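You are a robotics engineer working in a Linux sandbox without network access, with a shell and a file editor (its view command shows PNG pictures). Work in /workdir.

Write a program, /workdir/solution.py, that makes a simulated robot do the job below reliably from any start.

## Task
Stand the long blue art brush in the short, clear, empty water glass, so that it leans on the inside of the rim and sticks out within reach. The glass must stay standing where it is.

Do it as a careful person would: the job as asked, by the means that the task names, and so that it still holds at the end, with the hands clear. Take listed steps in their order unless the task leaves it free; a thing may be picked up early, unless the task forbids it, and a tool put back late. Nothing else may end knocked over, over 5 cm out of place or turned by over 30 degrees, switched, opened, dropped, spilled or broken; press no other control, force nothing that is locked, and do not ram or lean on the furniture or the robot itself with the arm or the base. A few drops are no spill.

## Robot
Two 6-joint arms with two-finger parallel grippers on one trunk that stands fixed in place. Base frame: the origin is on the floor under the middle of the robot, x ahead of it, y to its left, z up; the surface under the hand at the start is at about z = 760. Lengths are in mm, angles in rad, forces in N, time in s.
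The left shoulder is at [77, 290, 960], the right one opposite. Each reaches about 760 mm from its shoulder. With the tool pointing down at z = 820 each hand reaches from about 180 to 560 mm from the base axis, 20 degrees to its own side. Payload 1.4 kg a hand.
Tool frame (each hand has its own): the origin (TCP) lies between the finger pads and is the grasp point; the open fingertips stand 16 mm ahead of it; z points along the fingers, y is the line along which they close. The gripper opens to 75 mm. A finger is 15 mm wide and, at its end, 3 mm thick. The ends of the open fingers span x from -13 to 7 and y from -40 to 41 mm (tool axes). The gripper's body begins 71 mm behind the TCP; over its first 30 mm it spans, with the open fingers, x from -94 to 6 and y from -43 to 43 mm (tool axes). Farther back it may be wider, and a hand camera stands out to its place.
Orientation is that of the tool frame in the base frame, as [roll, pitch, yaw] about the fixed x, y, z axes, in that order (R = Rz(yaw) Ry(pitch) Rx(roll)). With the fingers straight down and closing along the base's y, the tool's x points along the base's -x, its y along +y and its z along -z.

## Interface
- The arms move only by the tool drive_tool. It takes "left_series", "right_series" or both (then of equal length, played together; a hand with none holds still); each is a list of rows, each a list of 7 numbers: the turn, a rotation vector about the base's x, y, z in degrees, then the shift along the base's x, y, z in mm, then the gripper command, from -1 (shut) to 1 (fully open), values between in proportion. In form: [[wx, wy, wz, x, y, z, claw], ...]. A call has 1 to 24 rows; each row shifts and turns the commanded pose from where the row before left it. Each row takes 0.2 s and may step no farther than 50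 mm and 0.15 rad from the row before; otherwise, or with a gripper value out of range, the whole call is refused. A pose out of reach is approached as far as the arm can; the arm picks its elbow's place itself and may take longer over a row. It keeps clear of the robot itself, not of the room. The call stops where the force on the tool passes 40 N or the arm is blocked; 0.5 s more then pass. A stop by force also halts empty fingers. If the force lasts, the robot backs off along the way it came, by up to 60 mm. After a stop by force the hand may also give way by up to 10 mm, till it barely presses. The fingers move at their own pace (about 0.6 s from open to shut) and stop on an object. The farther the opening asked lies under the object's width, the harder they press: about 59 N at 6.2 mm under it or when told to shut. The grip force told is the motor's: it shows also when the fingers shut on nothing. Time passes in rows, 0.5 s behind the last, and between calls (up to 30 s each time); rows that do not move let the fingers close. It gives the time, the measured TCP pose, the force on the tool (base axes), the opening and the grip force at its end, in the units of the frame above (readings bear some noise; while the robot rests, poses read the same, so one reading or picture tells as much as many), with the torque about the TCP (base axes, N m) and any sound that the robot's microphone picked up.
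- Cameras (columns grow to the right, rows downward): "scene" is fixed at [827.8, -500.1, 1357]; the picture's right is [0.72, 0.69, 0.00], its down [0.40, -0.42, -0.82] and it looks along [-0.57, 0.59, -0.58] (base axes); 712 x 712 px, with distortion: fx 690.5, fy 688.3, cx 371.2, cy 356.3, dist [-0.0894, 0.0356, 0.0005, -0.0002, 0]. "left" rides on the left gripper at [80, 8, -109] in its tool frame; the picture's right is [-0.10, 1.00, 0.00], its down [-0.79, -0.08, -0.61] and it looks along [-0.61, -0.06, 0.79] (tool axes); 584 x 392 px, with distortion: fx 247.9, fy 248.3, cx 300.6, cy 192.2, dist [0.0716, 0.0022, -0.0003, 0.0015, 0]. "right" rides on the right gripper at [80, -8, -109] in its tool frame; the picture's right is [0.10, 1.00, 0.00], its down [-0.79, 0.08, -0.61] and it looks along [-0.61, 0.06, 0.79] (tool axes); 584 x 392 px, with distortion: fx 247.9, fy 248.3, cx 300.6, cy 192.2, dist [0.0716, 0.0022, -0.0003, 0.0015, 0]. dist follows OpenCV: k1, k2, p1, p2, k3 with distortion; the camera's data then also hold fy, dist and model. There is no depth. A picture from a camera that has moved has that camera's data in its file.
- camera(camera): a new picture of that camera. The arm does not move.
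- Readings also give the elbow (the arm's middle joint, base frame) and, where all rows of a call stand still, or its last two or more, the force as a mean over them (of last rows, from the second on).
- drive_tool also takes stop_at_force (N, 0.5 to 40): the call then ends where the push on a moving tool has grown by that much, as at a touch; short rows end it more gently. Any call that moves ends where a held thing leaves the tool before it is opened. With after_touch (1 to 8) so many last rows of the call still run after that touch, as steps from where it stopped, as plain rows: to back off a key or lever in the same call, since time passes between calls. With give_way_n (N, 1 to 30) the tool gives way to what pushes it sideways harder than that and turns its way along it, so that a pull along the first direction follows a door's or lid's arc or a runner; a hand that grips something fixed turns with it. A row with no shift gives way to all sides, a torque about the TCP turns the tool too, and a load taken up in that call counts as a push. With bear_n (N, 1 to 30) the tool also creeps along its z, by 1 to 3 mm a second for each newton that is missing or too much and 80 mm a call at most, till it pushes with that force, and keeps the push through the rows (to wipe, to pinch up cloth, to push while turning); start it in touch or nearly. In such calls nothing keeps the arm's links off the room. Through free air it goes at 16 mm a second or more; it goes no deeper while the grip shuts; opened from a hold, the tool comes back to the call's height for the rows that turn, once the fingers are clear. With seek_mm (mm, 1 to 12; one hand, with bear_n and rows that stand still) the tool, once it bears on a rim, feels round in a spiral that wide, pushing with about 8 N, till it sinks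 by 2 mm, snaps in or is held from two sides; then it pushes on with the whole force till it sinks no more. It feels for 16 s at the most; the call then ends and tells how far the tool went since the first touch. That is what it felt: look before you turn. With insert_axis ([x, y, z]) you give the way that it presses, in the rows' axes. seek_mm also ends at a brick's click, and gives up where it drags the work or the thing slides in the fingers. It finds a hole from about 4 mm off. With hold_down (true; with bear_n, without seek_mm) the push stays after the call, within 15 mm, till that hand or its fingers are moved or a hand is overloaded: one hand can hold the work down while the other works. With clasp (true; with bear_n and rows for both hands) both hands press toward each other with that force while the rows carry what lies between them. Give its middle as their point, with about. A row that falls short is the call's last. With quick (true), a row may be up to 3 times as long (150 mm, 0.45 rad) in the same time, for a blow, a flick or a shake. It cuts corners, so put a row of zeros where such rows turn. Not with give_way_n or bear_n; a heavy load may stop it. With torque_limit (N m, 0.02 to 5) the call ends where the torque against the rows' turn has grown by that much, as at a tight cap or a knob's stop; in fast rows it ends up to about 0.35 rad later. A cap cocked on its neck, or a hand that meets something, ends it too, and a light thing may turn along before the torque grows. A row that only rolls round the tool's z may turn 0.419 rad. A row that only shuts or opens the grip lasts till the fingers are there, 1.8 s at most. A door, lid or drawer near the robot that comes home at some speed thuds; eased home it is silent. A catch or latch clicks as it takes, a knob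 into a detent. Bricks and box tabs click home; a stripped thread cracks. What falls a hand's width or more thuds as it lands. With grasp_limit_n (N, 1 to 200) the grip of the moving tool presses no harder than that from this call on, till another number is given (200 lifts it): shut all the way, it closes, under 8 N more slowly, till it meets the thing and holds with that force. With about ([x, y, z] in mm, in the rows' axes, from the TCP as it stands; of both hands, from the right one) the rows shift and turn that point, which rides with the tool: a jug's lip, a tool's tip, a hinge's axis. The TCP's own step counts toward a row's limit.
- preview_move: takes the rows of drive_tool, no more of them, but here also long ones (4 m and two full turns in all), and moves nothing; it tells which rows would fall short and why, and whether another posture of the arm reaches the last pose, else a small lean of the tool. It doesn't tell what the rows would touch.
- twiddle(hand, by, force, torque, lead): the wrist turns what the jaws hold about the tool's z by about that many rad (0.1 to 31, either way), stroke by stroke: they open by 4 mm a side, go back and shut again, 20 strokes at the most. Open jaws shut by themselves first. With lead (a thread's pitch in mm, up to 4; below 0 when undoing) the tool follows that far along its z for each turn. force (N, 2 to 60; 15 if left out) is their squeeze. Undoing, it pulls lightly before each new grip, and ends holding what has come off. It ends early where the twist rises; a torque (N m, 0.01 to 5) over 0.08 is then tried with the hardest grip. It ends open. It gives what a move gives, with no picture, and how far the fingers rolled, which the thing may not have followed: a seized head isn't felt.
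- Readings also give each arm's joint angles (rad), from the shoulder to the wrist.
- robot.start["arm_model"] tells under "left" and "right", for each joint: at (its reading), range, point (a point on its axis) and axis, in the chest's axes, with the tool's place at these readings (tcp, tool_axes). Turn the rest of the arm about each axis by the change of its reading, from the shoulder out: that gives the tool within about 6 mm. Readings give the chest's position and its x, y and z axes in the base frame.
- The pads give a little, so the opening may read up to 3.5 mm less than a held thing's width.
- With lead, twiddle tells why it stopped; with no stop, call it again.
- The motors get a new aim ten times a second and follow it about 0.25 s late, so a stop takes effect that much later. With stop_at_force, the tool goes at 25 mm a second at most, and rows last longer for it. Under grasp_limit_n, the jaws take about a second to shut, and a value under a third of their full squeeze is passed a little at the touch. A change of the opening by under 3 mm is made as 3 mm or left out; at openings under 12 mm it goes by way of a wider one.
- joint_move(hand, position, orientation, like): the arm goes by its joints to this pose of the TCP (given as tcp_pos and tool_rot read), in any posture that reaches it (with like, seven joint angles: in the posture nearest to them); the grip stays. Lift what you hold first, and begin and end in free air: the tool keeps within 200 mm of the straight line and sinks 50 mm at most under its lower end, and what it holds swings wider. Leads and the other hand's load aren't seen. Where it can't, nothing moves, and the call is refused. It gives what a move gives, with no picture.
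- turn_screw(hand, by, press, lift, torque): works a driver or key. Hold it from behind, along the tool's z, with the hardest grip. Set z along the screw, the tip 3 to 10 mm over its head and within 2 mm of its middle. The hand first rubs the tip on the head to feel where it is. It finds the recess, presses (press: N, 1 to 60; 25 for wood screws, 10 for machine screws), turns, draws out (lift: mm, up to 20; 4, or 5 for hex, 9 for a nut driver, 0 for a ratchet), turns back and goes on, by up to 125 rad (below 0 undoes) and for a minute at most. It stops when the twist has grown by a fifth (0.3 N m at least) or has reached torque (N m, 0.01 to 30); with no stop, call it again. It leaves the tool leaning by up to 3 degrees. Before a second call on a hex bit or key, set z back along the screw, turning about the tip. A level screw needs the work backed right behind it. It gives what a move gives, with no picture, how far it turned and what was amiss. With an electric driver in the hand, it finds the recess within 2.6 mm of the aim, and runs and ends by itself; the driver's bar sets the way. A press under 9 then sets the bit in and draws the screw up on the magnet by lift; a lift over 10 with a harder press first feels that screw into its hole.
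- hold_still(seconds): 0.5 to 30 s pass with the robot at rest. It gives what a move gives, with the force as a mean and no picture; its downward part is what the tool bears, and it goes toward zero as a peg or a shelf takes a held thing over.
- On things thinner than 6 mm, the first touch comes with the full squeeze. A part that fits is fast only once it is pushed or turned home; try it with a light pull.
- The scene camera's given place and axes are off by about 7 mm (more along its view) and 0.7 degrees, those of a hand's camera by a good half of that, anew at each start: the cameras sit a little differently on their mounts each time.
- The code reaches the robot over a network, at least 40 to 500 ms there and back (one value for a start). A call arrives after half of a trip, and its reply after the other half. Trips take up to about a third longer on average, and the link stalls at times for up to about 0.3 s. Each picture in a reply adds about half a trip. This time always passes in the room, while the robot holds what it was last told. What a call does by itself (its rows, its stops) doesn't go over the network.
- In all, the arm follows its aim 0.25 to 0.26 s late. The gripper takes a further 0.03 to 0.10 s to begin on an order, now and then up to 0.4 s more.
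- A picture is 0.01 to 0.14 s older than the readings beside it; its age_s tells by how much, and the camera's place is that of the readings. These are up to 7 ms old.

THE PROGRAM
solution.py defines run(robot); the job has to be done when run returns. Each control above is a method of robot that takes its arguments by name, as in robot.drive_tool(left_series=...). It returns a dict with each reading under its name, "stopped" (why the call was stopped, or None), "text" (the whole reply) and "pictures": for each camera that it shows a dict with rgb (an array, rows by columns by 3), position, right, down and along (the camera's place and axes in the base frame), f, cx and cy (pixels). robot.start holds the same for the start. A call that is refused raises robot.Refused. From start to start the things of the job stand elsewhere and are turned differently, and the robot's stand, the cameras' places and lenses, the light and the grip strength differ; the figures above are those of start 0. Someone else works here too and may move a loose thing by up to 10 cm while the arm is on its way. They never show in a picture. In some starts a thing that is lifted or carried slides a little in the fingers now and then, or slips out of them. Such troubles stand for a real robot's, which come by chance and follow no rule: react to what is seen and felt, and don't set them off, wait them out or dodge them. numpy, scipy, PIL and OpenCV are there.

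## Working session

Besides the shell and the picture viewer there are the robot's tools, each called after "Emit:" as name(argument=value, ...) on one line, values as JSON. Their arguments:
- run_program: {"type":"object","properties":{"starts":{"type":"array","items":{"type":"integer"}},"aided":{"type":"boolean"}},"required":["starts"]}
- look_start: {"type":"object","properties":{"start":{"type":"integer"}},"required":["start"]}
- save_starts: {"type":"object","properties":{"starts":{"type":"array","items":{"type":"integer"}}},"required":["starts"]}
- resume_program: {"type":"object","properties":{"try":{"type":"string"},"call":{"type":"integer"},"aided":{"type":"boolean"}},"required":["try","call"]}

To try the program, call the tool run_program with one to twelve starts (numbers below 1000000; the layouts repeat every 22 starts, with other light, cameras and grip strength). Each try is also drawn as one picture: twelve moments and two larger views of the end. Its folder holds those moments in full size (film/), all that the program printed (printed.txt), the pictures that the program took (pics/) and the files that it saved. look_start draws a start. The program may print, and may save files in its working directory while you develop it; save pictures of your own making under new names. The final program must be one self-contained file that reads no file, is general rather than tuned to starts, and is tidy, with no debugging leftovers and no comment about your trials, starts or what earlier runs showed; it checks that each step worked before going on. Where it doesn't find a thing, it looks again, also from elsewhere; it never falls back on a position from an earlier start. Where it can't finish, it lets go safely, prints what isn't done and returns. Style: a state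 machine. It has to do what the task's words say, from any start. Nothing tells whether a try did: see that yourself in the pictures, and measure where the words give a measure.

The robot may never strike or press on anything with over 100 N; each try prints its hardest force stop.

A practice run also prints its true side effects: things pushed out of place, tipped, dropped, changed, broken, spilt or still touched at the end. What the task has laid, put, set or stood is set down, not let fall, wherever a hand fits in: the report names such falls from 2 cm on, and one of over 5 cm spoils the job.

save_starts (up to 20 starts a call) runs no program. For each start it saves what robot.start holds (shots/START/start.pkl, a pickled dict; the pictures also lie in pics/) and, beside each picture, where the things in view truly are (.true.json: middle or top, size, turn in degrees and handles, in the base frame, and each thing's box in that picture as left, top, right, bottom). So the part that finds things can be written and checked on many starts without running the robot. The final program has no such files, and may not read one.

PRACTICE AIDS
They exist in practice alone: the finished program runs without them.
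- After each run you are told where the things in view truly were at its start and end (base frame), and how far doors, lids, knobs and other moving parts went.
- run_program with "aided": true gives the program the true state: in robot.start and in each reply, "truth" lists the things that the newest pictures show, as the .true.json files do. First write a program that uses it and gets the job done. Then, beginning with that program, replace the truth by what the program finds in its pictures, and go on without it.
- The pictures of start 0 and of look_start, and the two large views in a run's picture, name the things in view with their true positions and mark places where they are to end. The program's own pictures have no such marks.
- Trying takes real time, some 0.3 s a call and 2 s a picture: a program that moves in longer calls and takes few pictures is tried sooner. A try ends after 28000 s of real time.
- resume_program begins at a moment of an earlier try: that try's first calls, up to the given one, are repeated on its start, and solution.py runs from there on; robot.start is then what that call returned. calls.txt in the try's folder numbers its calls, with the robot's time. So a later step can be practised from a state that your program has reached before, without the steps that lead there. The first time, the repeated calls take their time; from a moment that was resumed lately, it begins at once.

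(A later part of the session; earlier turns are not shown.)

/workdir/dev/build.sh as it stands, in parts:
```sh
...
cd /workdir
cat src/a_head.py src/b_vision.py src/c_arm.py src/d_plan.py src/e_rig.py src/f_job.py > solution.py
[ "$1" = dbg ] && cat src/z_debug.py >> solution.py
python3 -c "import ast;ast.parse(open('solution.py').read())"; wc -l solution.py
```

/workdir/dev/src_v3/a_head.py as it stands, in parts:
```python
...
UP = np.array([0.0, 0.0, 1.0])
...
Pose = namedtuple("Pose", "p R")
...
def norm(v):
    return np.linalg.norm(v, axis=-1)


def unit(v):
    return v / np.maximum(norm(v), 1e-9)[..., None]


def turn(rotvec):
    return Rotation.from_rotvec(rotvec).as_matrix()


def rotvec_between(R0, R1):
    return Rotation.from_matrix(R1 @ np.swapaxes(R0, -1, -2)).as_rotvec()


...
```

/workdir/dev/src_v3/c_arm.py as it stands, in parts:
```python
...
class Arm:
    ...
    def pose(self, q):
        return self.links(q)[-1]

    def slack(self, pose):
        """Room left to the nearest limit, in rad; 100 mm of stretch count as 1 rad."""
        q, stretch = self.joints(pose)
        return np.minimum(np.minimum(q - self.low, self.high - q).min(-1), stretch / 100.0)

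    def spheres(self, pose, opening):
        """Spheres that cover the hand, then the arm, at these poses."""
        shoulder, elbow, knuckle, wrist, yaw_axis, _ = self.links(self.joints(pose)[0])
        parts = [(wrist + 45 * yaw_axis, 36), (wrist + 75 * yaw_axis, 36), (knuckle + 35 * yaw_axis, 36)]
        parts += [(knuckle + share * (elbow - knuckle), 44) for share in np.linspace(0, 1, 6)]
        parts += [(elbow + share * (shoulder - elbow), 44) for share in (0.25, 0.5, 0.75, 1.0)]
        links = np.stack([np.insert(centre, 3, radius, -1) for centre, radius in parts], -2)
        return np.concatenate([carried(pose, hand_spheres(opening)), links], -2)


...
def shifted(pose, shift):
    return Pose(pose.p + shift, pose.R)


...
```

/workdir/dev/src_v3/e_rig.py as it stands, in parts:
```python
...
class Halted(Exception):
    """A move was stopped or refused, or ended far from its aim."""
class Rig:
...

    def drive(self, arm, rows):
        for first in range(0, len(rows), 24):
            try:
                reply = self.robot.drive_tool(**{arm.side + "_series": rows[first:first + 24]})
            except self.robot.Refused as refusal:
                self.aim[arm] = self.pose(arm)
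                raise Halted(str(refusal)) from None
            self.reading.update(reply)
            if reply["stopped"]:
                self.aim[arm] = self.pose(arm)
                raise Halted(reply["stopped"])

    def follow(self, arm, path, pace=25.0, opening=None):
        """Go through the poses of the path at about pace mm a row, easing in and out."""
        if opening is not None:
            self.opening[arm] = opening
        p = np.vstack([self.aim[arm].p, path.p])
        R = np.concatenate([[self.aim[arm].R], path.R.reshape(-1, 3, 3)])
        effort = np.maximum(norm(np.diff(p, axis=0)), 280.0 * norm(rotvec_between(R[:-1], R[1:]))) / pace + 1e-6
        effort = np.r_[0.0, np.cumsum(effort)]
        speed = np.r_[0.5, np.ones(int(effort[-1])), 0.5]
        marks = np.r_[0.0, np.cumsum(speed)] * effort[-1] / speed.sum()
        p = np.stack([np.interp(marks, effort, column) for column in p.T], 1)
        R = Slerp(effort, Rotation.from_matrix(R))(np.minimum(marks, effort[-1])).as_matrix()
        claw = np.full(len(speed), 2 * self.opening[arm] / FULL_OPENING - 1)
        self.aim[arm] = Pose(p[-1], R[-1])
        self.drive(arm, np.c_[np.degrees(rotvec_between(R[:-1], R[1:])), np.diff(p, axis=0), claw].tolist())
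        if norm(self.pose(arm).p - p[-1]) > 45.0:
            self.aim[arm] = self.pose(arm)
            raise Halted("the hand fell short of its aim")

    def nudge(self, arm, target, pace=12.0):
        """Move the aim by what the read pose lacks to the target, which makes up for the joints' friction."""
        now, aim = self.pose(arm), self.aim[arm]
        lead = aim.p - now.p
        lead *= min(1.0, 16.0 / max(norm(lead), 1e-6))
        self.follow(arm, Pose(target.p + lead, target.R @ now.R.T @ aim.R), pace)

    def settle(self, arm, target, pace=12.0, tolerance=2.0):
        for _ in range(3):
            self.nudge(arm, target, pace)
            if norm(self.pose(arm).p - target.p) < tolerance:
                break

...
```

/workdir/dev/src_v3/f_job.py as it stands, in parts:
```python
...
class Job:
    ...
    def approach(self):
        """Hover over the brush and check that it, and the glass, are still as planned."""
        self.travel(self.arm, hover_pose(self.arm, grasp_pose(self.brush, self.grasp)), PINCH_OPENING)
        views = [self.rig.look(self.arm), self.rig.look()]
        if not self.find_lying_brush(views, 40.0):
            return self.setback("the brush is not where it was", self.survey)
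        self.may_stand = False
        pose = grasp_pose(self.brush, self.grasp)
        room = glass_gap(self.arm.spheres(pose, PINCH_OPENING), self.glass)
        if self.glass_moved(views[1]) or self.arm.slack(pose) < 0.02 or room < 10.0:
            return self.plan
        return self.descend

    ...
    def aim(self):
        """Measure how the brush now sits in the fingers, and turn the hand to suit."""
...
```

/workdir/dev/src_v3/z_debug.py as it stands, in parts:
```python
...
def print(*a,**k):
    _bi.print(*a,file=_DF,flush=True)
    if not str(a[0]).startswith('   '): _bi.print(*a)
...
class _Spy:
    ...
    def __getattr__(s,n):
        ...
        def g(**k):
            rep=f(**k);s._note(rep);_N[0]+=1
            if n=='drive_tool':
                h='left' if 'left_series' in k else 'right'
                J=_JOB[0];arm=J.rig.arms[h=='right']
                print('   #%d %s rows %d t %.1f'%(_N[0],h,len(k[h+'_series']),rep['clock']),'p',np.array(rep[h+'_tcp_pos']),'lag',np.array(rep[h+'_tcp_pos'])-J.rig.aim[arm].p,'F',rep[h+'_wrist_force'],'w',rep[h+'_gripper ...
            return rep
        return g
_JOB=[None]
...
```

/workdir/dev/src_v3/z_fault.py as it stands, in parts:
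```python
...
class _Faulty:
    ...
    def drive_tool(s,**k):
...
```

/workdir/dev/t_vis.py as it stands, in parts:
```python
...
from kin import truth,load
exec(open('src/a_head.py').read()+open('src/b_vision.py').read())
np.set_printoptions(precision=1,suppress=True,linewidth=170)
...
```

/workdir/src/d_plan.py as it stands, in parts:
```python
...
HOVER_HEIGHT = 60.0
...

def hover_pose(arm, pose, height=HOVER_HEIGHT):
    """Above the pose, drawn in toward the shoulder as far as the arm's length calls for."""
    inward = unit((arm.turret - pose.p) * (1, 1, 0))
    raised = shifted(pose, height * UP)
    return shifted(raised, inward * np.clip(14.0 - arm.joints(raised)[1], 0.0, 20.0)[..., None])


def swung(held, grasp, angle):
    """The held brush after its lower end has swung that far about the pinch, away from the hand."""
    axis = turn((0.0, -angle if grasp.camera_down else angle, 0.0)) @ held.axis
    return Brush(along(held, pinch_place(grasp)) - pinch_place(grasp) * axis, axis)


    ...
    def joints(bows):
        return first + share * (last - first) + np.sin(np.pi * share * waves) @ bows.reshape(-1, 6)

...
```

```bash
cd /workdir && python3 - <<'EOF'
p='src/c_arm.py';s=open(p).read()
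s=s.replace('''    def spheres(self, pose, opening):
        """Spheres that cover the hand, then the arm''','''    def drawn_in(self, pose, spare):
        """The poses, drawn in toward the shoulder where the arm would have less than spare left to stretch."""
        inward = unit((self.turret - pose.p - pose.R @ self.WRIST_IN_TOOL) * (1, 1, 0))
        return shifted(pose, inward * np.clip(spare - self.joints(pose)[1], 0.0, 25.0)[..., None])

    def spheres(self, pose, opening):
        """Spheres that cover the hand, then the arm''')
open(p,'w').write(s)

p='src/d_plan.py';s=open(p).read()
old=s[s.index("def hover_pose"):s.index("def swung")]
s=s.replace(old,'''def hover_pose(arm, pose):
    return arm.drawn_in(shifted(pose, HOVER_HEIGHT * UP), 14.0)


''')
open(p,'w').write(s)

p='src/a_head.py';s=open(p).read()
s=s.replace('''def turn(rotvec):''','''def limited(v, most):
    return v * min(1.0, most / max(norm(v), 1e-9))


def turn(rotvec):''')
open(p,'w').write(s)

p='src/e_rig.py';s=open(p).read()
old=s[s.index("    def drive(self"):s.index("    def follow(self")]
s=s.replace(old,'''    def drive(self, arm, rows):
        """Play the rows. Where they weren't played in full, the robot goes on from the pose that it got to."""
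        in_full = True
        try:
            for first in range(0, len(rows), 24):
                self.reading.update(self.robot.drive_tool(**{arm.side + "_series": rows[first:first + 24]}))
                if self.reading["stopped"]:
                    raise Halted(self.reading["stopped"])
                in_full &= "out of reach" not in self.reading["text"]
        except (Halted, self.robot.Refused) as reason:
            in_full = False
            raise Halted(str(reason)) from None
        finally:
            if not in_full:
                self.aim[arm] = self.pose(arm)

''')
s=s.replace("        p = np.vstack([self.aim[arm].p, path.p])","        p = np.vstack([self.aim[arm].p, arm.drawn_in(path, 5.0).p])")
old=s[s.index("        lead = aim.p - now.p"):s.index("    def settle")]
s=s.replace(old,'''        lead, twist = limited(aim.p - now.p, 16.0), limited(rotvec_between(now.R, aim.R), 0.1)
        self.follow(arm, Pose(target.p + lead, target.R @ turn(twist @ now.R)), pace)

''')
open(p,'w').write(s)

p='src/f_job.py';s=open(p).read()
s=s.replace("self.arm.slack(pose) < 0.02 or room < 10.0","self.arm.slack(pose) < 0.05 or room < 10.0")
open(p,'w').write(s)
EOF
grep -n "hover_pose(" src/*.py; sed -n 48,100p src/e_rig.py
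```

```text
src/d_plan.py:39:def hover_pose(arm, pose):
src/d_plan.py:171:        hover = hover_pose(arm, pose)
src/d_plan.py:205:        if route(arm, hover_pose(arm, pose), insertion_pose(R, held, grasp, glass, APPROACH_DEPTH), glass,
src/f_job.py:94:        self.choose_lookouts(to_tool(pose, self.brush), [pose, hover_pose(self.arm, pose)])
src/f_job.py:112:        self.travel(self.arm, hover_pose(self.arm, grasp_pose(self.brush, self.grasp)), PINCH_OPENING)
src/f_job.py:148:            rig.follow(arm, hover_pose(arm, self.picked_at), pace=12.0)
src/f_job.py:258:            self.rig.follow(self.arm, hover_pose(self.arm, pose), opening=PINCH_OPENING)
src/f_job.py:332:        self.travel(self.arm, hover_pose(self.arm, self.picked_at))
        return View(picture, np.concatenate(parts), pose.p + pose.R @ arm.WRIST_IN_TOOL)

    def drive(self, arm, rows):
        """Play the rows. Where they weren't played in full, the robot goes on from the pose that it got to."""
        in_full = True
        try:
            for first in range(0, len(rows), 24):
                self.reading.update(self.robot.drive_tool(**{arm.side + "_series": rows[first:first + 24]}))
                if self.reading["stopped"]:
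                    raise Halted(self.reading["stopped"])
                in_full &= "out of reach" not in self.reading["text"]
        except (Halted, self.robot.Refused) as reason:
            in_full = False
            raise Halted(str(reason)) from None
        finally:
            if not in_full:
                self.aim[arm] = self.pose(arm)

    def follow(self, arm, path, pace=25.0, opening=None):
        """Go through the poses of the path at about pace mm a row, easing in and out."""
        if opening is not None:
            self.opening[arm] = opening
        p = np.vstack([self.aim[arm].p, arm.drawn_in(path, 5.0).p])
        R = np.concatenate([[self.aim[arm].R], path.R.reshape(-1, 3, 3)])
        effort = np.maximum(norm(np.diff(p, axis=0)), 280.0 * norm(rotvec_between(R[:-1], R[1:]))) / pace + 1e-6
        effort = np.r_[0.0, np.cumsum(effort)]
        speed = np.r_[0.5, np.ones(int(effort[-1])), 0.5]
        marks = np.r_[0.0, np.cumsum(speed)] * effort[-1] / speed.sum()
        p = np.stack([np.interp(marks, effort, column) for column in p.T], 1)
        R = Slerp(effort, Rotation.from_matrix(R))(np.minimum(marks, effort[-1])).as_matrix()
        claw = np.full(len(speed), 2 * self.opening[arm] / FULL_OPENING - 1)
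        self.aim[arm] = Pose(p[-1], R[-1])
        self.drive(arm, np.c_[np.degrees(rotvec_between(R[:-1], R[1:])), np.diff(p, axis=0), claw].tolist())
        if norm(self.pose(arm).p - p[-1]) > 45.0:
            self.aim[arm] = self.pose(arm)
            raise Halted("the hand fell short of its aim")

    def nudge(self, arm, target, pace=12.0):
        """Move the aim by what the read pose lacks to the target, which makes up for the joints' friction."""
        now, aim = self.pose(arm), self.aim[arm]
        lead, twist = limited(aim.p - now.p, 16.0), limited(rotvec_between(now.R, aim.R), 0.1)
        self.follow(arm, Pose(target.p + lead, target.R @ turn(twist @ now.R)), pace)

    def settle(self, arm, target, pace=12.0, tolerance=2.0):
        for _ in range(3):
            self.nudge(arm, target, pace)
            if norm(self.pose(arm).p - target.p) < tolerance:
                break

    def trail(self, arm):
        """How far the hand stays above its aim, by friction or because something bears it."""
        return self.pose(arm).p[2] - self.aim[arm].p[2]
```

```bash
cd /workdir && python3 - <<'EOF'
p='src/e_rig.py';s=open(p).read()
old=s[s.index("    def drive(self"):s.index("    def follow(self")]
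s=s.replace(old,'''    def halt(self, arm, reason):
        self.aim[arm] = self.pose(arm)
        raise Halted(reason)

    def drive(self, arm, rows):
        """Play the rows. Where they aren't played in full, the robot goes on from the pose that it got to."""
        cut_short = False
        for first in range(0, len(rows), 24):
            try:
                self.reading.update(self.robot.drive_tool(**{arm.side + "_series": rows[first:first + 24]}))
            except self.robot.Refused as refusal:
                self.halt(arm, refusal)
            if self.reading["stopped"]:
                self.halt(arm, self.reading["stopped"])
            cut_short |= "out of reach" in self.reading["text"]
        if cut_short:
            self.aim[arm] = self.pose(arm)

''')
s=s.replace('''            self.aim[arm] = self.pose(arm)
            raise Halted("the hand fell short of its aim")''','''            self.halt(arm, "the hand fell short of its aim")''')
open(p,'w').write(s)
p='src/z_debug.py';s=open(p).read()
s=s.replace("'F',rep[h+'_wrist_force']","'tw %.3f'%norm(rotvec_between(J.rig.aim[arm].R,Rotation.from_euler('xyz',rep[h+'_tool_rot']).as_matrix())),'st %.0f'%arm.joints(J.rig.aim[arm])[1],'F',rep[h+'_wrist_force']")
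s=s.replace("            return rep\n        return g","            if n=='camera' and _N[0]<3: print('     keys',list(rep))\n            return rep\n        return g")
open(p,'w').write(s)
EOF
dev/build.sh dbg
```

```text
1536 solution.py
```

Emit:
run_program(starts=[10,55,56,53,60,64], aided=true)

```text
start 10: the program ran to its end; ended at 71 s after 43 calls; force stops 0; side effects: none; picture: runs/010_start10/film.png
truly, at the start (base frame, mm): art brush middle [506.0, 103.0, 765.0], turned -79.0 degrees; water jar top [386.0, -115.0, 769.0], turned -49.0 degrees; brush water glass middle [386.0, -115.0, 815.0], turned -49.0 degrees; yellow blending tool middle [357.0, -364.0, 796.0], turned -135.0 degrees; pink dye pad lid middle [483.0, -280.0, 778.0], turned -111.0 degrees; pink dye ink pad middle [483.0, -280.0, 773.0], turned -111.0 degrees; coral dye pad lid middle [468.0, -318.0, 778.0], turned -111.0 degrees; coral dye ink pad middle [468.0, -318.0, 773.0], turned -111.0 degrees; pink blending tool middle [407.0, -414.0, 796.0], turned -135.0 degrees; wooden stamp middle [269.0, -417.0, 772.0], turned -127.0 degrees; orange card flap middle [608.0, -219.0, 768.0], turned to -0.0 degrees (shut 0.0, open 178.0); wooden stamp middle [325.0, -453.0, 772.0], turned -141.0 degrees; yellow pigment pad lid middle [567.0, -380.0, 815.0], turned -164.0 degrees; yellow pigment ink pad middle [567.0, -380.0, 809.0], turned -164.0 degrees; red pigment pad lid middle [569.0, -379.0, 797.0], turned -159.0 degrees; red pigment ink pad middle [569.0, -379.0, 791.0], turned -159.0 degrees
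truly, at the end (base frame, mm): art brush middle [359.0, -116.0, 868.0], turned -179.0 degrees; water jar top [386.0, -115.0, 769.0], turned -49.0 degrees; yellow blending tool middle [357.0, -364.0, 796.0], turned -135.0 degrees; coral dye pad lid middle [468.0, -318.0, 778.0], turned -111.0 degrees; pink dye pad lid middle [483.0, -280.0, 778.0], turned -111.0 degrees; coral dye ink pad middle [468.0, -318.0, 773.0], turned -111.0 degrees; brush water glass middle [386.0, -115.0, 815.0], turned -49.0 degrees; pink dye ink pad middle [483.0, -280.0, 773.0], turned -111.0 degrees; pink blending tool middle [407.0, -414.0, 796.0], turned -135.0 degrees; wooden stamp middle [269.0, -417.0, 772.0], turned -127.0 degrees; yellow pigment pad lid middle [567.0, -380.0, 815.0], turned -164.0 degrees; wooden stamp middle [325.0, -453.0, 772.0], turned -141.0 degrees; yellow pigment ink pad middle [567.0, -380.0, 809.0], turned -164.0 degrees; white blending tool middle [458.0, -461.0, 796.0], turned -135.0 degrees; red pigment pad lid middle [569.0, -379.0, 797.0], turned -159.0 degrees; red pigment ink pad middle [569.0, -379.0, 791.0], turned -159.0 degrees
truly, parts that move: orange card flap turns from 0 (shut) to 178 (open) degrees: -0 at the start, -0 to -0 on the way, -0 at the end; dragonfly greeting card front turns from 0 (shut) to 178 (open) degrees: -0 at the start, -0 to -0 on the way, -0 at the end; leaf folder flap turns from 0 (shut) to 178 (open) degrees: -0 at the start, -0 to -0 on the way, -0 at the end; flower folder flap turns from 0 (shut) to 178 (open) degrees: -0 at the start, -0 to -0 on the way, -0 at the end; pale pink greeting card front turns from 0 (shut) to 178 (open) degrees: -0 at the start, -0 to -0 on the way, -0 at the end
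survey
plan
post_lookout
approach
descend
pinch
carry
aim
insert
release
verify
finish
Done: the brush stands in the glass and leans on the rim.

start 55: the program ran to its end; ended at 60 s after 46 calls; force stops 0; side effects: none; picture: runs/010_start55/film.png
truly, at the start (base frame, mm): art brush middle [523.0, 112.0, 765.0], turned 10.0 degrees; water jar top [443.0, -69.0, 769.0], turned -116.0 degrees; brush water glass middle [443.0, -69.0, 815.0], turned -116.0 degrees; yellow blending tool middle [393.0, -329.0, 796.0], turned -135.0 degrees; pink dye pad lid middle [518.0, -245.0, 778.0], turned -111.0 degrees; pink dye ink pad middle [518.0, -245.0, 773.0], turned -111.0 degrees; coral dye pad lid middle [504.0, -283.0, 778.0], turned -111.0 degrees; wooden stamp middle [304.0, -382.0, 772.0], turned -127.0 degrees; coral dye ink pad middle [504.0, -283.0, 773.0], turned -111.0 degrees; pink blending tool middle [442.0, -378.0, 796.0], turned -135.0 degrees; wooden stamp middle [361.0, -417.0, 772.0], turned -141.0 degrees; white blending tool middle [494.0, -426.0, 796.0], turned -135.0 degrees; orange card flap middle [643.0, -184.0, 768.0], turned to -0.0 degrees (shut 0.0, open 178.0); yellow pigment pad lid middle [602.0, -345.0, 815.0], turned -164.0 degrees; yellow pigment ink pad middle [602.0, -345.0, 809.0], turned -164.0 degrees; red pigment pad lid middle [604.0, -343.0, 797.0], turned -159.0 degrees
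truly, at the end (base frame, mm): art brush middle [418.0, -59.0, 868.0], turned -24.0 degrees; water jar top [443.0, -69.0, 769.0], turned -116.0 degrees; pink dye pad lid middle [518.0, -245.0, 778.0], turned -111.0 degrees; pink dye ink pad middle [518.0, -245.0, 773.0], turned -111.0 degrees; coral dye pad lid middle [504.0, -283.0, 778.0], turned -111.0 degrees; brush water glass middle [443.0, -69.0, 815.0], turned -116.0 degrees; coral dye ink pad middle [504.0, -283.0, 773.0], turned -111.0 degrees; orange card flap middle [643.0, -184.0, 768.0], turned to -0.0 degrees (shut 0.0, open 178.0); orange greeting card middle [664.0, -222.0, 767.0], turned -156.0 degrees; pale pink greeting card front middle [736.0, -249.0, 771.0], turned to -0.0 degrees (shut 0.0, open 178.0); pale pink greeting card middle [735.0, -249.0, 770.0], turned -149.0 degrees; glass craft mat middle [737.0, -175.0, 763.0], turned -135.0 degrees; dragonfly greeting card front middle [775.0, -139.0, 771.0], turned to -0.0 degrees (shut 0.0, open 178.0); dragonfly greeting card middle [775.0, -140.0, 769.0], turned -130.0 degrees
truly, parts that move: orange card flap turns from 0 (shut) to 178 (open) degrees: -0 at the start, -0 to -0 on the way, -0 at the end; pale pink greeting card front turns from 0 (shut) to 178 (open) degrees: -0 at the start, -0 to -0 on the way, -0 at the end; dragonfly greeting card front turns from 0 (shut) to 178 (open) degrees: -0 at the start, -0 to -0 on the way, -0 at the end; leaf folder flap turns from 0 (shut) to 178 (open) degrees: -0 at the start, -0 to -0 on the way, -0 at the end
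survey
plan
post_lookout
approach
descend
pinch
carry
aim
insert
release
verify
finish
Done: the brush stands in the glass and leans on the rim.

start 56: the program ran to its end; ended at 72 s after 44 calls; force stops 0; side effects: none; picture: runs/010_start56/film.png
truly, at the start (base frame, mm): art brush middle [609.0, 163.0, 765.0], turned 76.0 degrees; water jar top [411.0, -111.0, 769.0], turned 74.0 degrees; brush water glass middle [411.0, -111.0, 815.0], turned 74.0 degrees; yellow blending tool middle [357.0, -364.0, 796.0], turned -135.0 degrees; pink dye pad lid middle [483.0, -280.0, 778.0], turned -111.0 degrees; pink dye ink pad middle [483.0, -280.0, 773.0], turned -111.0 degrees; coral dye pad lid middle [468.0, -318.0, 778.0], turned -111.0 degrees; coral dye ink pad middle [468.0, -318.0, 773.0], turned -111.0 degrees; wooden stamp middle [269.0, -417.0, 772.0], turned -127.0 degrees; pink blending tool middle [407.0, -414.0, 796.0], turned -135.0 degrees; orange card flap middle [608.0, -219.0, 768.0], turned to -0.0 degrees (shut 0.0, open 178.0); wooden stamp middle [325.0, -452.0, 772.0], turned -141.0 degrees
truly, at the end (base frame, mm): art brush middle [391.0, -129.0, 869.0], turned -142.0 degrees; water jar top [411.0, -111.0, 769.0], turned 74.0 degrees; brush water glass middle [411.0, -111.0, 815.0], turned 74.0 degrees; pink dye pad lid middle [483.0, -280.0, 778.0], turned -111.0 degrees; pink dye ink pad middle [483.0, -280.0, 773.0], turned -111.0 degrees; orange card flap middle [608.0, -219.0, 768.0], turned to -0.0 degrees (shut 0.0, open 178.0); coral dye pad lid middle [468.0, -318.0, 778.0], turned -111.0 degrees; orange greeting card middle [629.0, -258.0, 767.0], turned -156.0 degrees; coral dye ink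 pad middle [468.0, -318.0, 773.0], turned -111.0 degrees; green pigment ink pad middle [569.0, -375.0, 773.0], turned -157.0 degrees; pale pink greeting card front middle [700.0, -284.0, 771.0], turned to -0.0 degrees (shut 0.0, open 178.0); glass craft mat middle [702.0, -210.0, 763.0], turned -135.0 degrees; dragonfly greeting card front middle [739.0, -175.0, 771.0], turned to -0.0 degrees (shut 0.0, open 178.0); dragonfly greeting card middle [739.0, -175.0, 769.0], turned -130.0 degrees; flower folder flap middle [844.0, -60.0, 774.0], turned to -0.0 degrees (shut 0.0, open 178.0); flower embossing folder middle [844.0, -60.0, 772.0], turned -113.0 degrees
truly, parts that move: orange card flap turns from 0 (shut) to 178 (open) degrees: -0 at the start, -0 to -0 on the way, -0 at the end; pale pink greeting card front turns from 0 (shut) to 178 (open) degrees: -0 at the start, -0 to -0 on the way, -0 at the end; leaf folder flap turns from 0 (shut) to 178 (open) degrees: -0 at the start, -0 to -0 on the way, -0 at the end; dragonfly greeting card front turns from 0 (shut) to 178 (open) degrees: -0 at the start, -0 to -0 on the way, -0 at the end; flower folder flap turns from 0 (shut) to 178 (open) degrees: -0 at the start, -0 to -0 on the way, -0 at the end
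survey
plan
post_lookout
approach
descend
pinch
carry
aim
insert
release
verify
finish
Done: the brush stands in the glass and leans on the rim.

start 53: the program ran to its end; ended at 112 s after 75 calls; force stops 0; side effects: none; picture: runs/010_start53/film.png
truly, at the start (base frame, mm): art brush middle [622.0, 113.0, 765.0], turned 86.0 degrees; water jar top [429.0, -40.0, 769.0], turned -139.0 degrees; brush water glass middle [429.0, -40.0, 815.0], turned -139.0 degrees; pink dye pad lid middle [447.0, -315.0, 778.0], turned -111.0 degrees; pink dye ink pad middle [447.0, -315.0, 773.0], turned -111.0 degrees; coral dye pad lid middle [433.0, -353.0, 778.0], turned -111.0 degrees; coral dye ink pad middle [433.0, -353.0, 773.0], turned -111.0 degrees; yellow blending tool middle [322.0, -399.0, 796.0], turned -135.0 degrees; orange card flap middle [573.0, -255.0, 768.0], turned to -0.0 degrees (shut 0.0, open 178.0); pink blending tool middle [371.0, -449.0, 796.0], turned -135.0 degrees; orange greeting card middle [593.0, -293.0, 767.0], turned -156.0 degrees; yellow pigment pad lid middle [531.0, -415.0, 815.0], turned -164.0 degrees; yellow pigment ink pad middle [531.0, -415.0, 809.0], turned -164.0 degrees; red pigment pad lid middle [533.0, -414.0, 797.0], turned -159.0 degrees; red pigment ink pad middle [533.0, -414.0, 791.0], turned -159.0 degrees; green pigment pad lid middle [534.0, -411.0, 779.0], turned -157.0 degrees
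truly, at the end (base frame, mm): art brush middle [404.0, -34.0, 869.0], turned 161.0 degrees; water jar top [429.0, -40.0, 769.0], turned -139.0 degrees; orange card flap middle [573.0, -255.0, 768.0], turned to -0.0 degrees (shut 0.0, open 178.0); orange greeting card middle [593.0, -293.0, 767.0], turned -156.0 degrees; brush water glass middle [429.0, -40.0, 815.0], turned -139.0 degrees; yellow pigment pad lid middle [531.0, -415.0, 815.0], turned -164.0 degrees; glass craft mat middle [666.0, -246.0, 763.0], turned -135.0 degrees; yellow pigment ink pad middle [531.0, -415.0, 809.0], turned -164.0 degrees; red pigment pad lid middle [533.0, -414.0, 797.0], turned -159.0 degrees; dragonfly greeting card front middle [704.0, -210.0, 771.0], turned to -0.0 degrees (shut 0.0, open 178.0); dragonfly greeting card middle [704.0, -210.0, 769.0], turned -130.0 degrees; pale pink greeting card front middle [665.0, -319.0, 771.0], turned to -0.0 degrees (shut 0.0, open 178.0); red pigment ink pad middle [533.0, -414.0, 791.0], turned -159.0 degrees; green pigment pad lid middle [534.0, -411.0, 779.0], turned -157.0 degrees; green pigment ink pad middle [534.0, -411.0, 773.0], turned -157.0 degrees; pink mousse lid middle [600.0, -470.0, 799.0], turned -133.0 degrees
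truly, parts that move: orange card flap turns from 0 (shut) to 178 (open) degrees: -0 at the start, -0 to -0 on the way, -0 at the end; dragonfly greeting card front turns from 0 (shut) to 178 (open) degrees: -0 at the start, -0 to -0 on the way, -0 at the end; pale pink greeting card front turns from 0 (shut) to 178 (open) degrees: -0 at the start, -0 to -0 on the way, -0 at the end; flower folder flap turns from 0 (shut) to 178 (open) degrees: -0 at the start, -0 to -0 on the way, -0 at the end; leaf folder flap turns from 0 (shut) to 178 (open) degrees: -0 at the start, -0 to -0 on the way, -0 at the end; peach card blank front turns from 0 (shut) to 178 (open) degrees: 2.4 at the start, 2.4 to 2.4 on the way, 2.4 at the end
survey
plan
post_lookout
approach
  the brush is not where it was
survey
plan
post_lookout
approach
descend
pinch
  a move was halted (stopped in row 7 (left hand): the held thing left the tool; the commanded pose is now the measured one)
recover
  the brush is not in the fingers
step_back
survey
plan
post_lookout
approach
descend
pinch
carry
aim
replan
post_lookout
carry
aim
insert
release
verify
finish
Done: the brush stands in the glass and leans on the rim.

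start 60: the program ran to its end; ended at 62 s after 43 calls; force stops 0; side effects: none; picture: runs/010_start60/film.png
truly, at the start (base frame, mm): art brush middle [588.0, 154.0, 765.0], turned 99.0 degrees; water jar top [367.0, -29.0, 769.0], turned 27.0 degrees; brush water glass middle [367.0, -29.0, 815.0], turned 27.0 degrees; yellow blending tool middle [357.0, -364.0, 796.0], turned -135.0 degrees; pink dye pad lid middle [483.0, -280.0, 778.0], turned -111.0 degrees; pink dye ink pad middle [483.0, -280.0, 773.0], turned -111.0 degrees; coral dye pad lid middle [468.0, -318.0, 778.0], turned -111.0 degrees; coral dye ink pad middle [468.0, -318.0, 773.0], turned -111.0 degrees; wooden stamp middle [269.0, -417.0, 772.0], turned -127.0 degrees; pink blending tool middle [407.0, -414.0, 796.0], turned -135.0 degrees; wooden stamp middle [325.0, -453.0, 772.0], turned -141.0 degrees; orange card flap middle [608.0, -219.0, 768.0], turned to -0.0 degrees (shut 0.0, open 178.0)
truly, at the end (base frame, mm): art brush middle [342.0, -17.0, 868.0], turned 161.0 degrees; water jar top [367.0, -29.0, 769.0], turned 27.0 degrees; brush water glass middle [367.0, -29.0, 815.0], turned 27.0 degrees; pink dye pad lid middle [483.0, -280.0, 778.0], turned -111.0 degrees; pink dye ink pad middle [483.0, -280.0, 773.0], turned -111.0 degrees; coral dye pad lid middle [468.0, -318.0, 778.0], turned -111.0 degrees; orange card flap middle [608.0, -219.0, 768.0], turned to -0.0 degrees (shut 0.0, open 178.0); coral dye ink pad middle [468.0, -318.0, 773.0], turned -111.0 degrees; yellow pigment pad lid middle [567.0, -380.0, 815.0], turned -164.0 degrees; orange greeting card middle [629.0, -258.0, 767.0], turned -156.0 degrees; yellow pigment ink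 pad middle [567.0, -380.0, 809.0], turned -164.0 degrees; red pigment pad lid middle [569.0, -379.0, 797.0], turned -159.0 degrees; red pigment ink pad middle [569.0, -379.0, 791.0], turned -159.0 degrees; yellow blending tool middle [357.0, -364.0, 796.0], turned -135.0 degrees; green pigment pad lid middle [569.0, -375.0, 779.0], turned -157.0 degrees; green pigment ink pad middle [569.0, -375.0, 773.0], turned -157.0 degrees
truly, parts that move: orange card flap turns from 0 (shut) to 178 (open) degrees: -0 at the start, -0 to -0 on the way, -0 at the end; leaf folder flap turns from 0 (shut) to 178 (open) degrees: -0 at the start, -0 to -0 on the way, -0 at the end
survey
plan
post_lookout
approach
descend
pinch
carry
aim
insert
release
verify
finish
Done: the brush stands in the glass and leans on the rim.

start 64: the program ran to its end; ended at 70 s after 40 calls; force stops 0; side effects: none; picture: runs/010_start64/film.png
truly, at the start (base frame, mm): art brush middle [563.0, 140.0, 765.0], turned -81.0 degrees; brush water glass middle [431.0, -9.0, 815.0], turned 28.0 degrees; yellow blending tool middle [393.0, -329.0, 796.0], turned -135.0 degrees; pink dye pad lid middle [518.0, -245.0, 778.0], turned -111.0 degrees; coral dye pad lid middle [504.0, -283.0, 778.0], turned -111.0 degrees; wooden stamp middle [304.0, -382.0, 772.0], turned -127.0 degrees; coral dye ink pad middle [504.0, -283.0, 773.0], turned -111.0 degrees; pink blending tool middle [442.0, -378.0, 796.0], turned -135.0 degrees; wooden stamp middle [361.0, -417.0, 772.0], turned -141.0 degrees; orange card flap middle [643.0, -184.0, 768.0], turned to -0.0 degrees (shut 0.0, open 178.0)
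truly, at the end (base frame, mm): art brush middle [403.0, 1.0, 876.0], turned -25.0 degrees; water jar top [431.0, -9.0, 769.0], turned 28.0 degrees; brush water glass middle [431.0, -9.0, 815.0], turned 28.0 degrees; yellow blending tool middle [393.0, -329.0, 796.0], turned -135.0 degrees; pink dye pad lid middle [518.0, -245.0, 778.0], turned -111.0 degrees; wooden stamp middle [304.0, -382.0, 772.0], turned -127.0 degrees; coral dye pad lid middle [504.0, -283.0, 778.0], turned -111.0 degrees
truly, parts that move: orange card flap turns from 0 (shut) to 178 (open) degrees: -0 at the start, -0 to -0 on the way, -0 at the end; leaf folder flap turns from 0 (shut) to 178 (open) degrees: -0 at the start, -0 to -0 on the way, -0 at the end; flower folder flap turns from 0 (shut) to 178 (open) degrees: -0 at the start, -0 to -0 on the way, -0 at the end; dragonfly greeting card front turns from 0 (shut) to 178 (open) degrees: -0 at the start, -0 to -0 on the way, -0 at the end
survey
plan
post_lookout
approach
descend
pinch
carry
aim
insert
release
verify
finish
Done: the brush stands in the glass and leans on the rim.
```

```bash
cd /workdir && cut -c1-330 runs/010_start64/debug.txt | sed -n '/^carry/,$p'; grep keys runs/010_start64/debug.txt; ls runs/010_start64/film runs/010_start64/pics | head -80
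```

```text
carry
   #19 left rows 24 t 36.0 p [ 454.6   69.  1122.9] lag [54.  50.9 32.2] tw 1.306 st 70 F [-3.5, 0.5, -4.4] w 4.6  
   #20 left rows 16 t 40.1 p [ 401.6   19.6 1093.9] lag [1.  1.5 3.2] tw 0.026 st 70 F [-0.7, 1.2, 1.3] w 4.6  
aim
     seen [('#21', 'scene', ([2, 166], [], 216), 0.98), ('#22', 'hand', ([87, 166], [], 97), 0.78)]
     FIT mis 0.6 mid [ 407.1    4.9 1043.5] d [-2.7 -0.6 -1.5] dang 0.8 glass [428.8  -8.2] corr [(array([-0.2,  0.2,  0.1]), array([-1.1, -2.1,  0.2])), (array([-0.8, -1.2,  1.7]), array([ 1.7,  2.6, -0.8]))]
       depth/astray/tip/rim [-64.7   8.8  22.9  19.9] pinch in tool [ 6.7  2.9 11.9] axis [-94.7  -0.5  32.1] lean 14.7 az -13
       TRUE [409.0, 5.0, 1044.0] -19.0 90 [225.0, 9.0, 10.0] [934.0, 1154.0] [431.0, -9.0] rel err [ 0.3 -1.  -0.5]
     seen [('#21', 'scene', ([2, 166], [0.0, 166.0], 215), 0.98), ('#22', 'hand', ([83, 165], [166.0], 97), 0.78)]
     FIT mis 0.6 mid [ 407.2    4.9 1043. ] d [-2.5 -0.6 -2. ] dang 0.8 glass [428.7  -8. ] corr [(array([-0.2,  0.2,  0.1]), array([-1.2, -2. ,  0.6])), (array([-0.7, -1.2,  1.7]), array([ 1.7,  2.5, -1. ]))]
       depth/astray/tip/rim [-64.2   9.   22.7  19.7] pinch in tool [ 6.2  2.9 12.1] axis [-94.7  -0.4  32.1] lean 14.7 az -13
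       TRUE [409.0, 5.0, 1044.0] -19.0 90 [225.0, 9.0, 10.0] [934.0, 1154.0] [431.0, -9.0] rel err [ 0.5 -1.  -1. ]
   #23 left rows 4 t 43.8 p [ 401.7   15.7 1061.4] lag [1.4 1.  2.2] tw 0.018 st 83 F [4.3, 1.2, 0.5] w 4.6  
insert
   #24 left rows 3 t 45.3 p [ 402.5   15.4 1055.2] lag [0.9 1.2 4.6] tw 0.020 st 85 F [-0.3, 0.8, 2.2] w 4.6  
     seen [('#25', 'hand', ([51, 166], [166.0], 135), 0.78), ('#26', 'scene', ([1, 166], [0.0, 166.0], 202), 0.98)]
     FIT mis 0.6 mid [ 405.5   -0.1 1004.2] d [-0.3 -0.2 -0.1] dang 0.1 glass [428.7  -8. ] corr [(array([-0.7, -1.2,  1.7]), array([ 1.7,  2.6, -0.9])), (array([-0.2,  0.2,  0.1]), array([-1.2, -2. ,  0.5]))]
       depth/astray/tip/rim [-24.4   0.3  31.4  28.4] pinch in tool [ 0.9  3.  14.2] axis [-94.7  -0.3  32. ] lean 12.5 az -19
       TRUE [407.0, 0.0, 1005.0] -26.0 92 [225.0, 9.0, 10.0] [894.0, 1116.0] [431.0, -9.0] rel err [ 0.8 -1.1 -0.8]
   #27 left rows 8 t 49.5 p [ 405.1   13.  1000.6] lag [ 0.3 -0.2  4.4] tw 0.021 st 101 F [3.2, 2.9, 1.2] w 4.6  
     seen [('#28', 'hand', ([4, 165], [166.0], 177), 0.78), ('#29', 'scene', ([0, 166], [0.0, 166.0], 187), 0.98)]
     FIT mis 0.6 mid [408.4  -2.  950.1] d [0.2 0.5 0.5] dang 0.2 glass [428.7  -8.2] corr [(array([-0.8, -1.2,  1.7]), array([ 1.6,  2.6, -0.8])), (array([-0.1,  0.2,  0.1]), array([-1.2, -2.2, -0.1]))]
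       depth/astray/tip/rim [29.6  1.  26.6 25.4] pinch in tool [ 1.1  3.  13.4] axis [-94.7  -0.6  32.2] lean 12.7 az -20
       TRUE [410.0, -2.0, 950.0] -26.0 92 [225.0, 9.0, 10.0] [839.0, 1061.0] [431.0, -9.0] rel err [ 0.7 -0.8  0.1]
   #30 left rows 8 t 53.8 p [410.8  12.1 950.8] lag [ 1.2 -0.4  3. ] tw 0.019 st 107 F [-3.1, -0.7, 2.1] w 4.6  
     seen [('#31', 'hand', ([2, 166], [0.0], 163), 0.78), ('#32', 'scene', ([1, 166], [0.0], 171), 0.98)]
     FIT mis 0.6 mid [413.6  -3.6 899.9] d [-0.4 -0.8 -0.5] dang 0.1 glass [428.7  -8.1] corr [(array([-0.7, -1.2,  1.7]), array([ 1.7,  2.6, -0.9])), (array([-0.2,  0.2,  0.1]), array([-1.2, -2.1,  0.3]))]
       depth/astray/tip/rim [80.   1.  18.8 19.6] pinch in tool [ 0.9  3.2 14.3] axis [-94.6  -0.7  32.4] lean 12.5 az -20
       TRUE [415.0, -3.0, 901.0] -26.0 92 [225.0, 9.0, 10.0] [790.0, 1012.0] [431.0, -9.0] rel err [ 0.9 -1.5 -1.1]
   #33 left rows 4 t 57.1 p [411.5  12.3 933.6] lag [ 0.1 -0.6  3.8] tw 0.016 st 108 F [-1.7, -0.7, 2.0] w 4.6  
     seen [('#34', 'hand', ([1, 166], [0.0], 159), 0.78), ('#35', 'scene', ([0, 166], [0.0], 167), 0.98)]
     FIT mis 0.6 mid [414.   -3.7 882.5] d [-0.1 -0.4 -0.1] dang 0.0 glass [428.7  -8.1] corr [(array([-0.7, -1.3,  1.7]), array([ 1.5,  2.8, -1.2])), (array([-0.2,  0.2,  0.1]), array([-1.1, -2. , -0.1]))]
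       depth/astray/tip/rim [97.4  1.7 18.  16.1] pinch in tool [ 1.   3.2 14.6] axis [-94.6  -0.7  32.5] lean 12.3 az -20
       TRUE [416.0, -4.0, 883.0] -27.0 92 [225.0, 9.0, 10.0] [772.0, 994.0] [431.0, -9.0] rel err [ 0.3 -0.6 -0.5]
release
   #36 left rows 10 t 62.4 p [411.3  12.1 932.2] lag [-0.1 -0.8  2.4] tw 0.013 st 108 F [0.5, 0.1, 0.8] w 59.6  
   #37 left rows 10 t 65.4 p [431.3  82.8 967.2] lag [-1.7 -3.2  5.1] tw 0.012 st 62 F [-5.5, -1.1, 1.2] w 59.6  
   #38 left rows 7 t 68.2 p [ 378.2   86.  1027.8] lag [ 3.1  0.  -3.3] tw 0.008 st 102 F [8.0, 2.8, -0.7] w 59.6  
verify
     seen [('#39', 'scene', ([0, 154], [], 170), 0.98), ('#40', 'hand', ([9, 166], [], 157), 0.7)]
     FIT mis 1.4 mid [401.4   0.7 875.5] d [-27.3   8.8  -6. ] dang 18.2 glass [429.3  -8.7] corr [(array([-0.2,  0.2,  0.1]), array([-0.7, -2.5,  0.3])), (array([-0.4, -1.1,  1.4]), array([ 2.4,  2.1, -1.6]))]
       depth/astray/tip/rim [101.4   9.9  20.8   1. ] pinch in tool [-84.3 -14.  103.2] axis [-94.5 -12.   30.4] lean 18.2 az -20
       TRUE [403.0, 1.0, 876.0] -25.0 91 [225.0, 9.0, 10.0] [768.0, 984.0] [431.0, -9.0] rel err [ 0.1 -0.6 -0.5]
     seen [('#39', 'scene', ([1, 164], [0.0], 169), 0.98), ('#40', 'hand', ([0, 166], [0.0], 157), 0.7)]
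     FIT mis 1.4 mid [401.6   0.7 874.8] d [-27.1   8.8  -6.7] dang 18.1 glass [429.3  -8.6] corr [(array([-0.2,  0.2,  0.1]), array([-0.7, -2.4,  0.4])), (array([-0.4, -1.2,  1.4]), array([ 2.3,  2. , -2.1]))]
       depth/astray/tip/rim [102.1   9.8  20.7   1. ] pinch in tool [-85.  -14.1 103.3] axis [-94.5 -11.9  30.4] lean 18.1 az -20
       TRUE [403.0, 1.0, 876.0] -25.0 91 [225.0, 9.0, 10.0] [768.0, 984.0] [431.0, -9.0] rel err [ 0.3 -0.7 -1.2]
finish
Done: the brush stands in the glass and leans on the rim.
     keys ['stopped', 'text', 'taken', 'truth', 'pictures']
     keys ['stopped', 'text', 'taken', 'truth', 'pictures']
runs/010_start64/film:
00_0s.png
01_2s.png
02_8s.png
03_14s.png
04_27s.png
05_29s.png
06_40s.png
07_46s.png
08_50s.png
09_58s.png
10_65s.png
11_70s.png

runs/010_start64/pics:
000_left.json
000_left.png
000_right.json
000_right.png
000_scene.json
000_scene.png
001_scene.json
001_scene.png
002_scene.json
002_scene.png
004_right.json
004_right.png
005_scene.json
005_scene.png
008_left.json
008_left.png
009_scene.json
009_scene.png
011_left.json
011_left.png
017_left.json
017_left.png
021_scene.json
021_scene.png
025_scene.json
025_scene.png
026_right.json
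026_right.png
029_right.json
029_right.png
031_scene.json
031_scene.png
033_right.json
033_right.png
034_scene.json
034_scene.png
036_right.json
036_right.png
037_scene.json
037_scene.png
039_right.json
039_right.png
040_scene.json
040_scene.png
045_scene.json
045_scene.png
046_right.json
046_right.png
```

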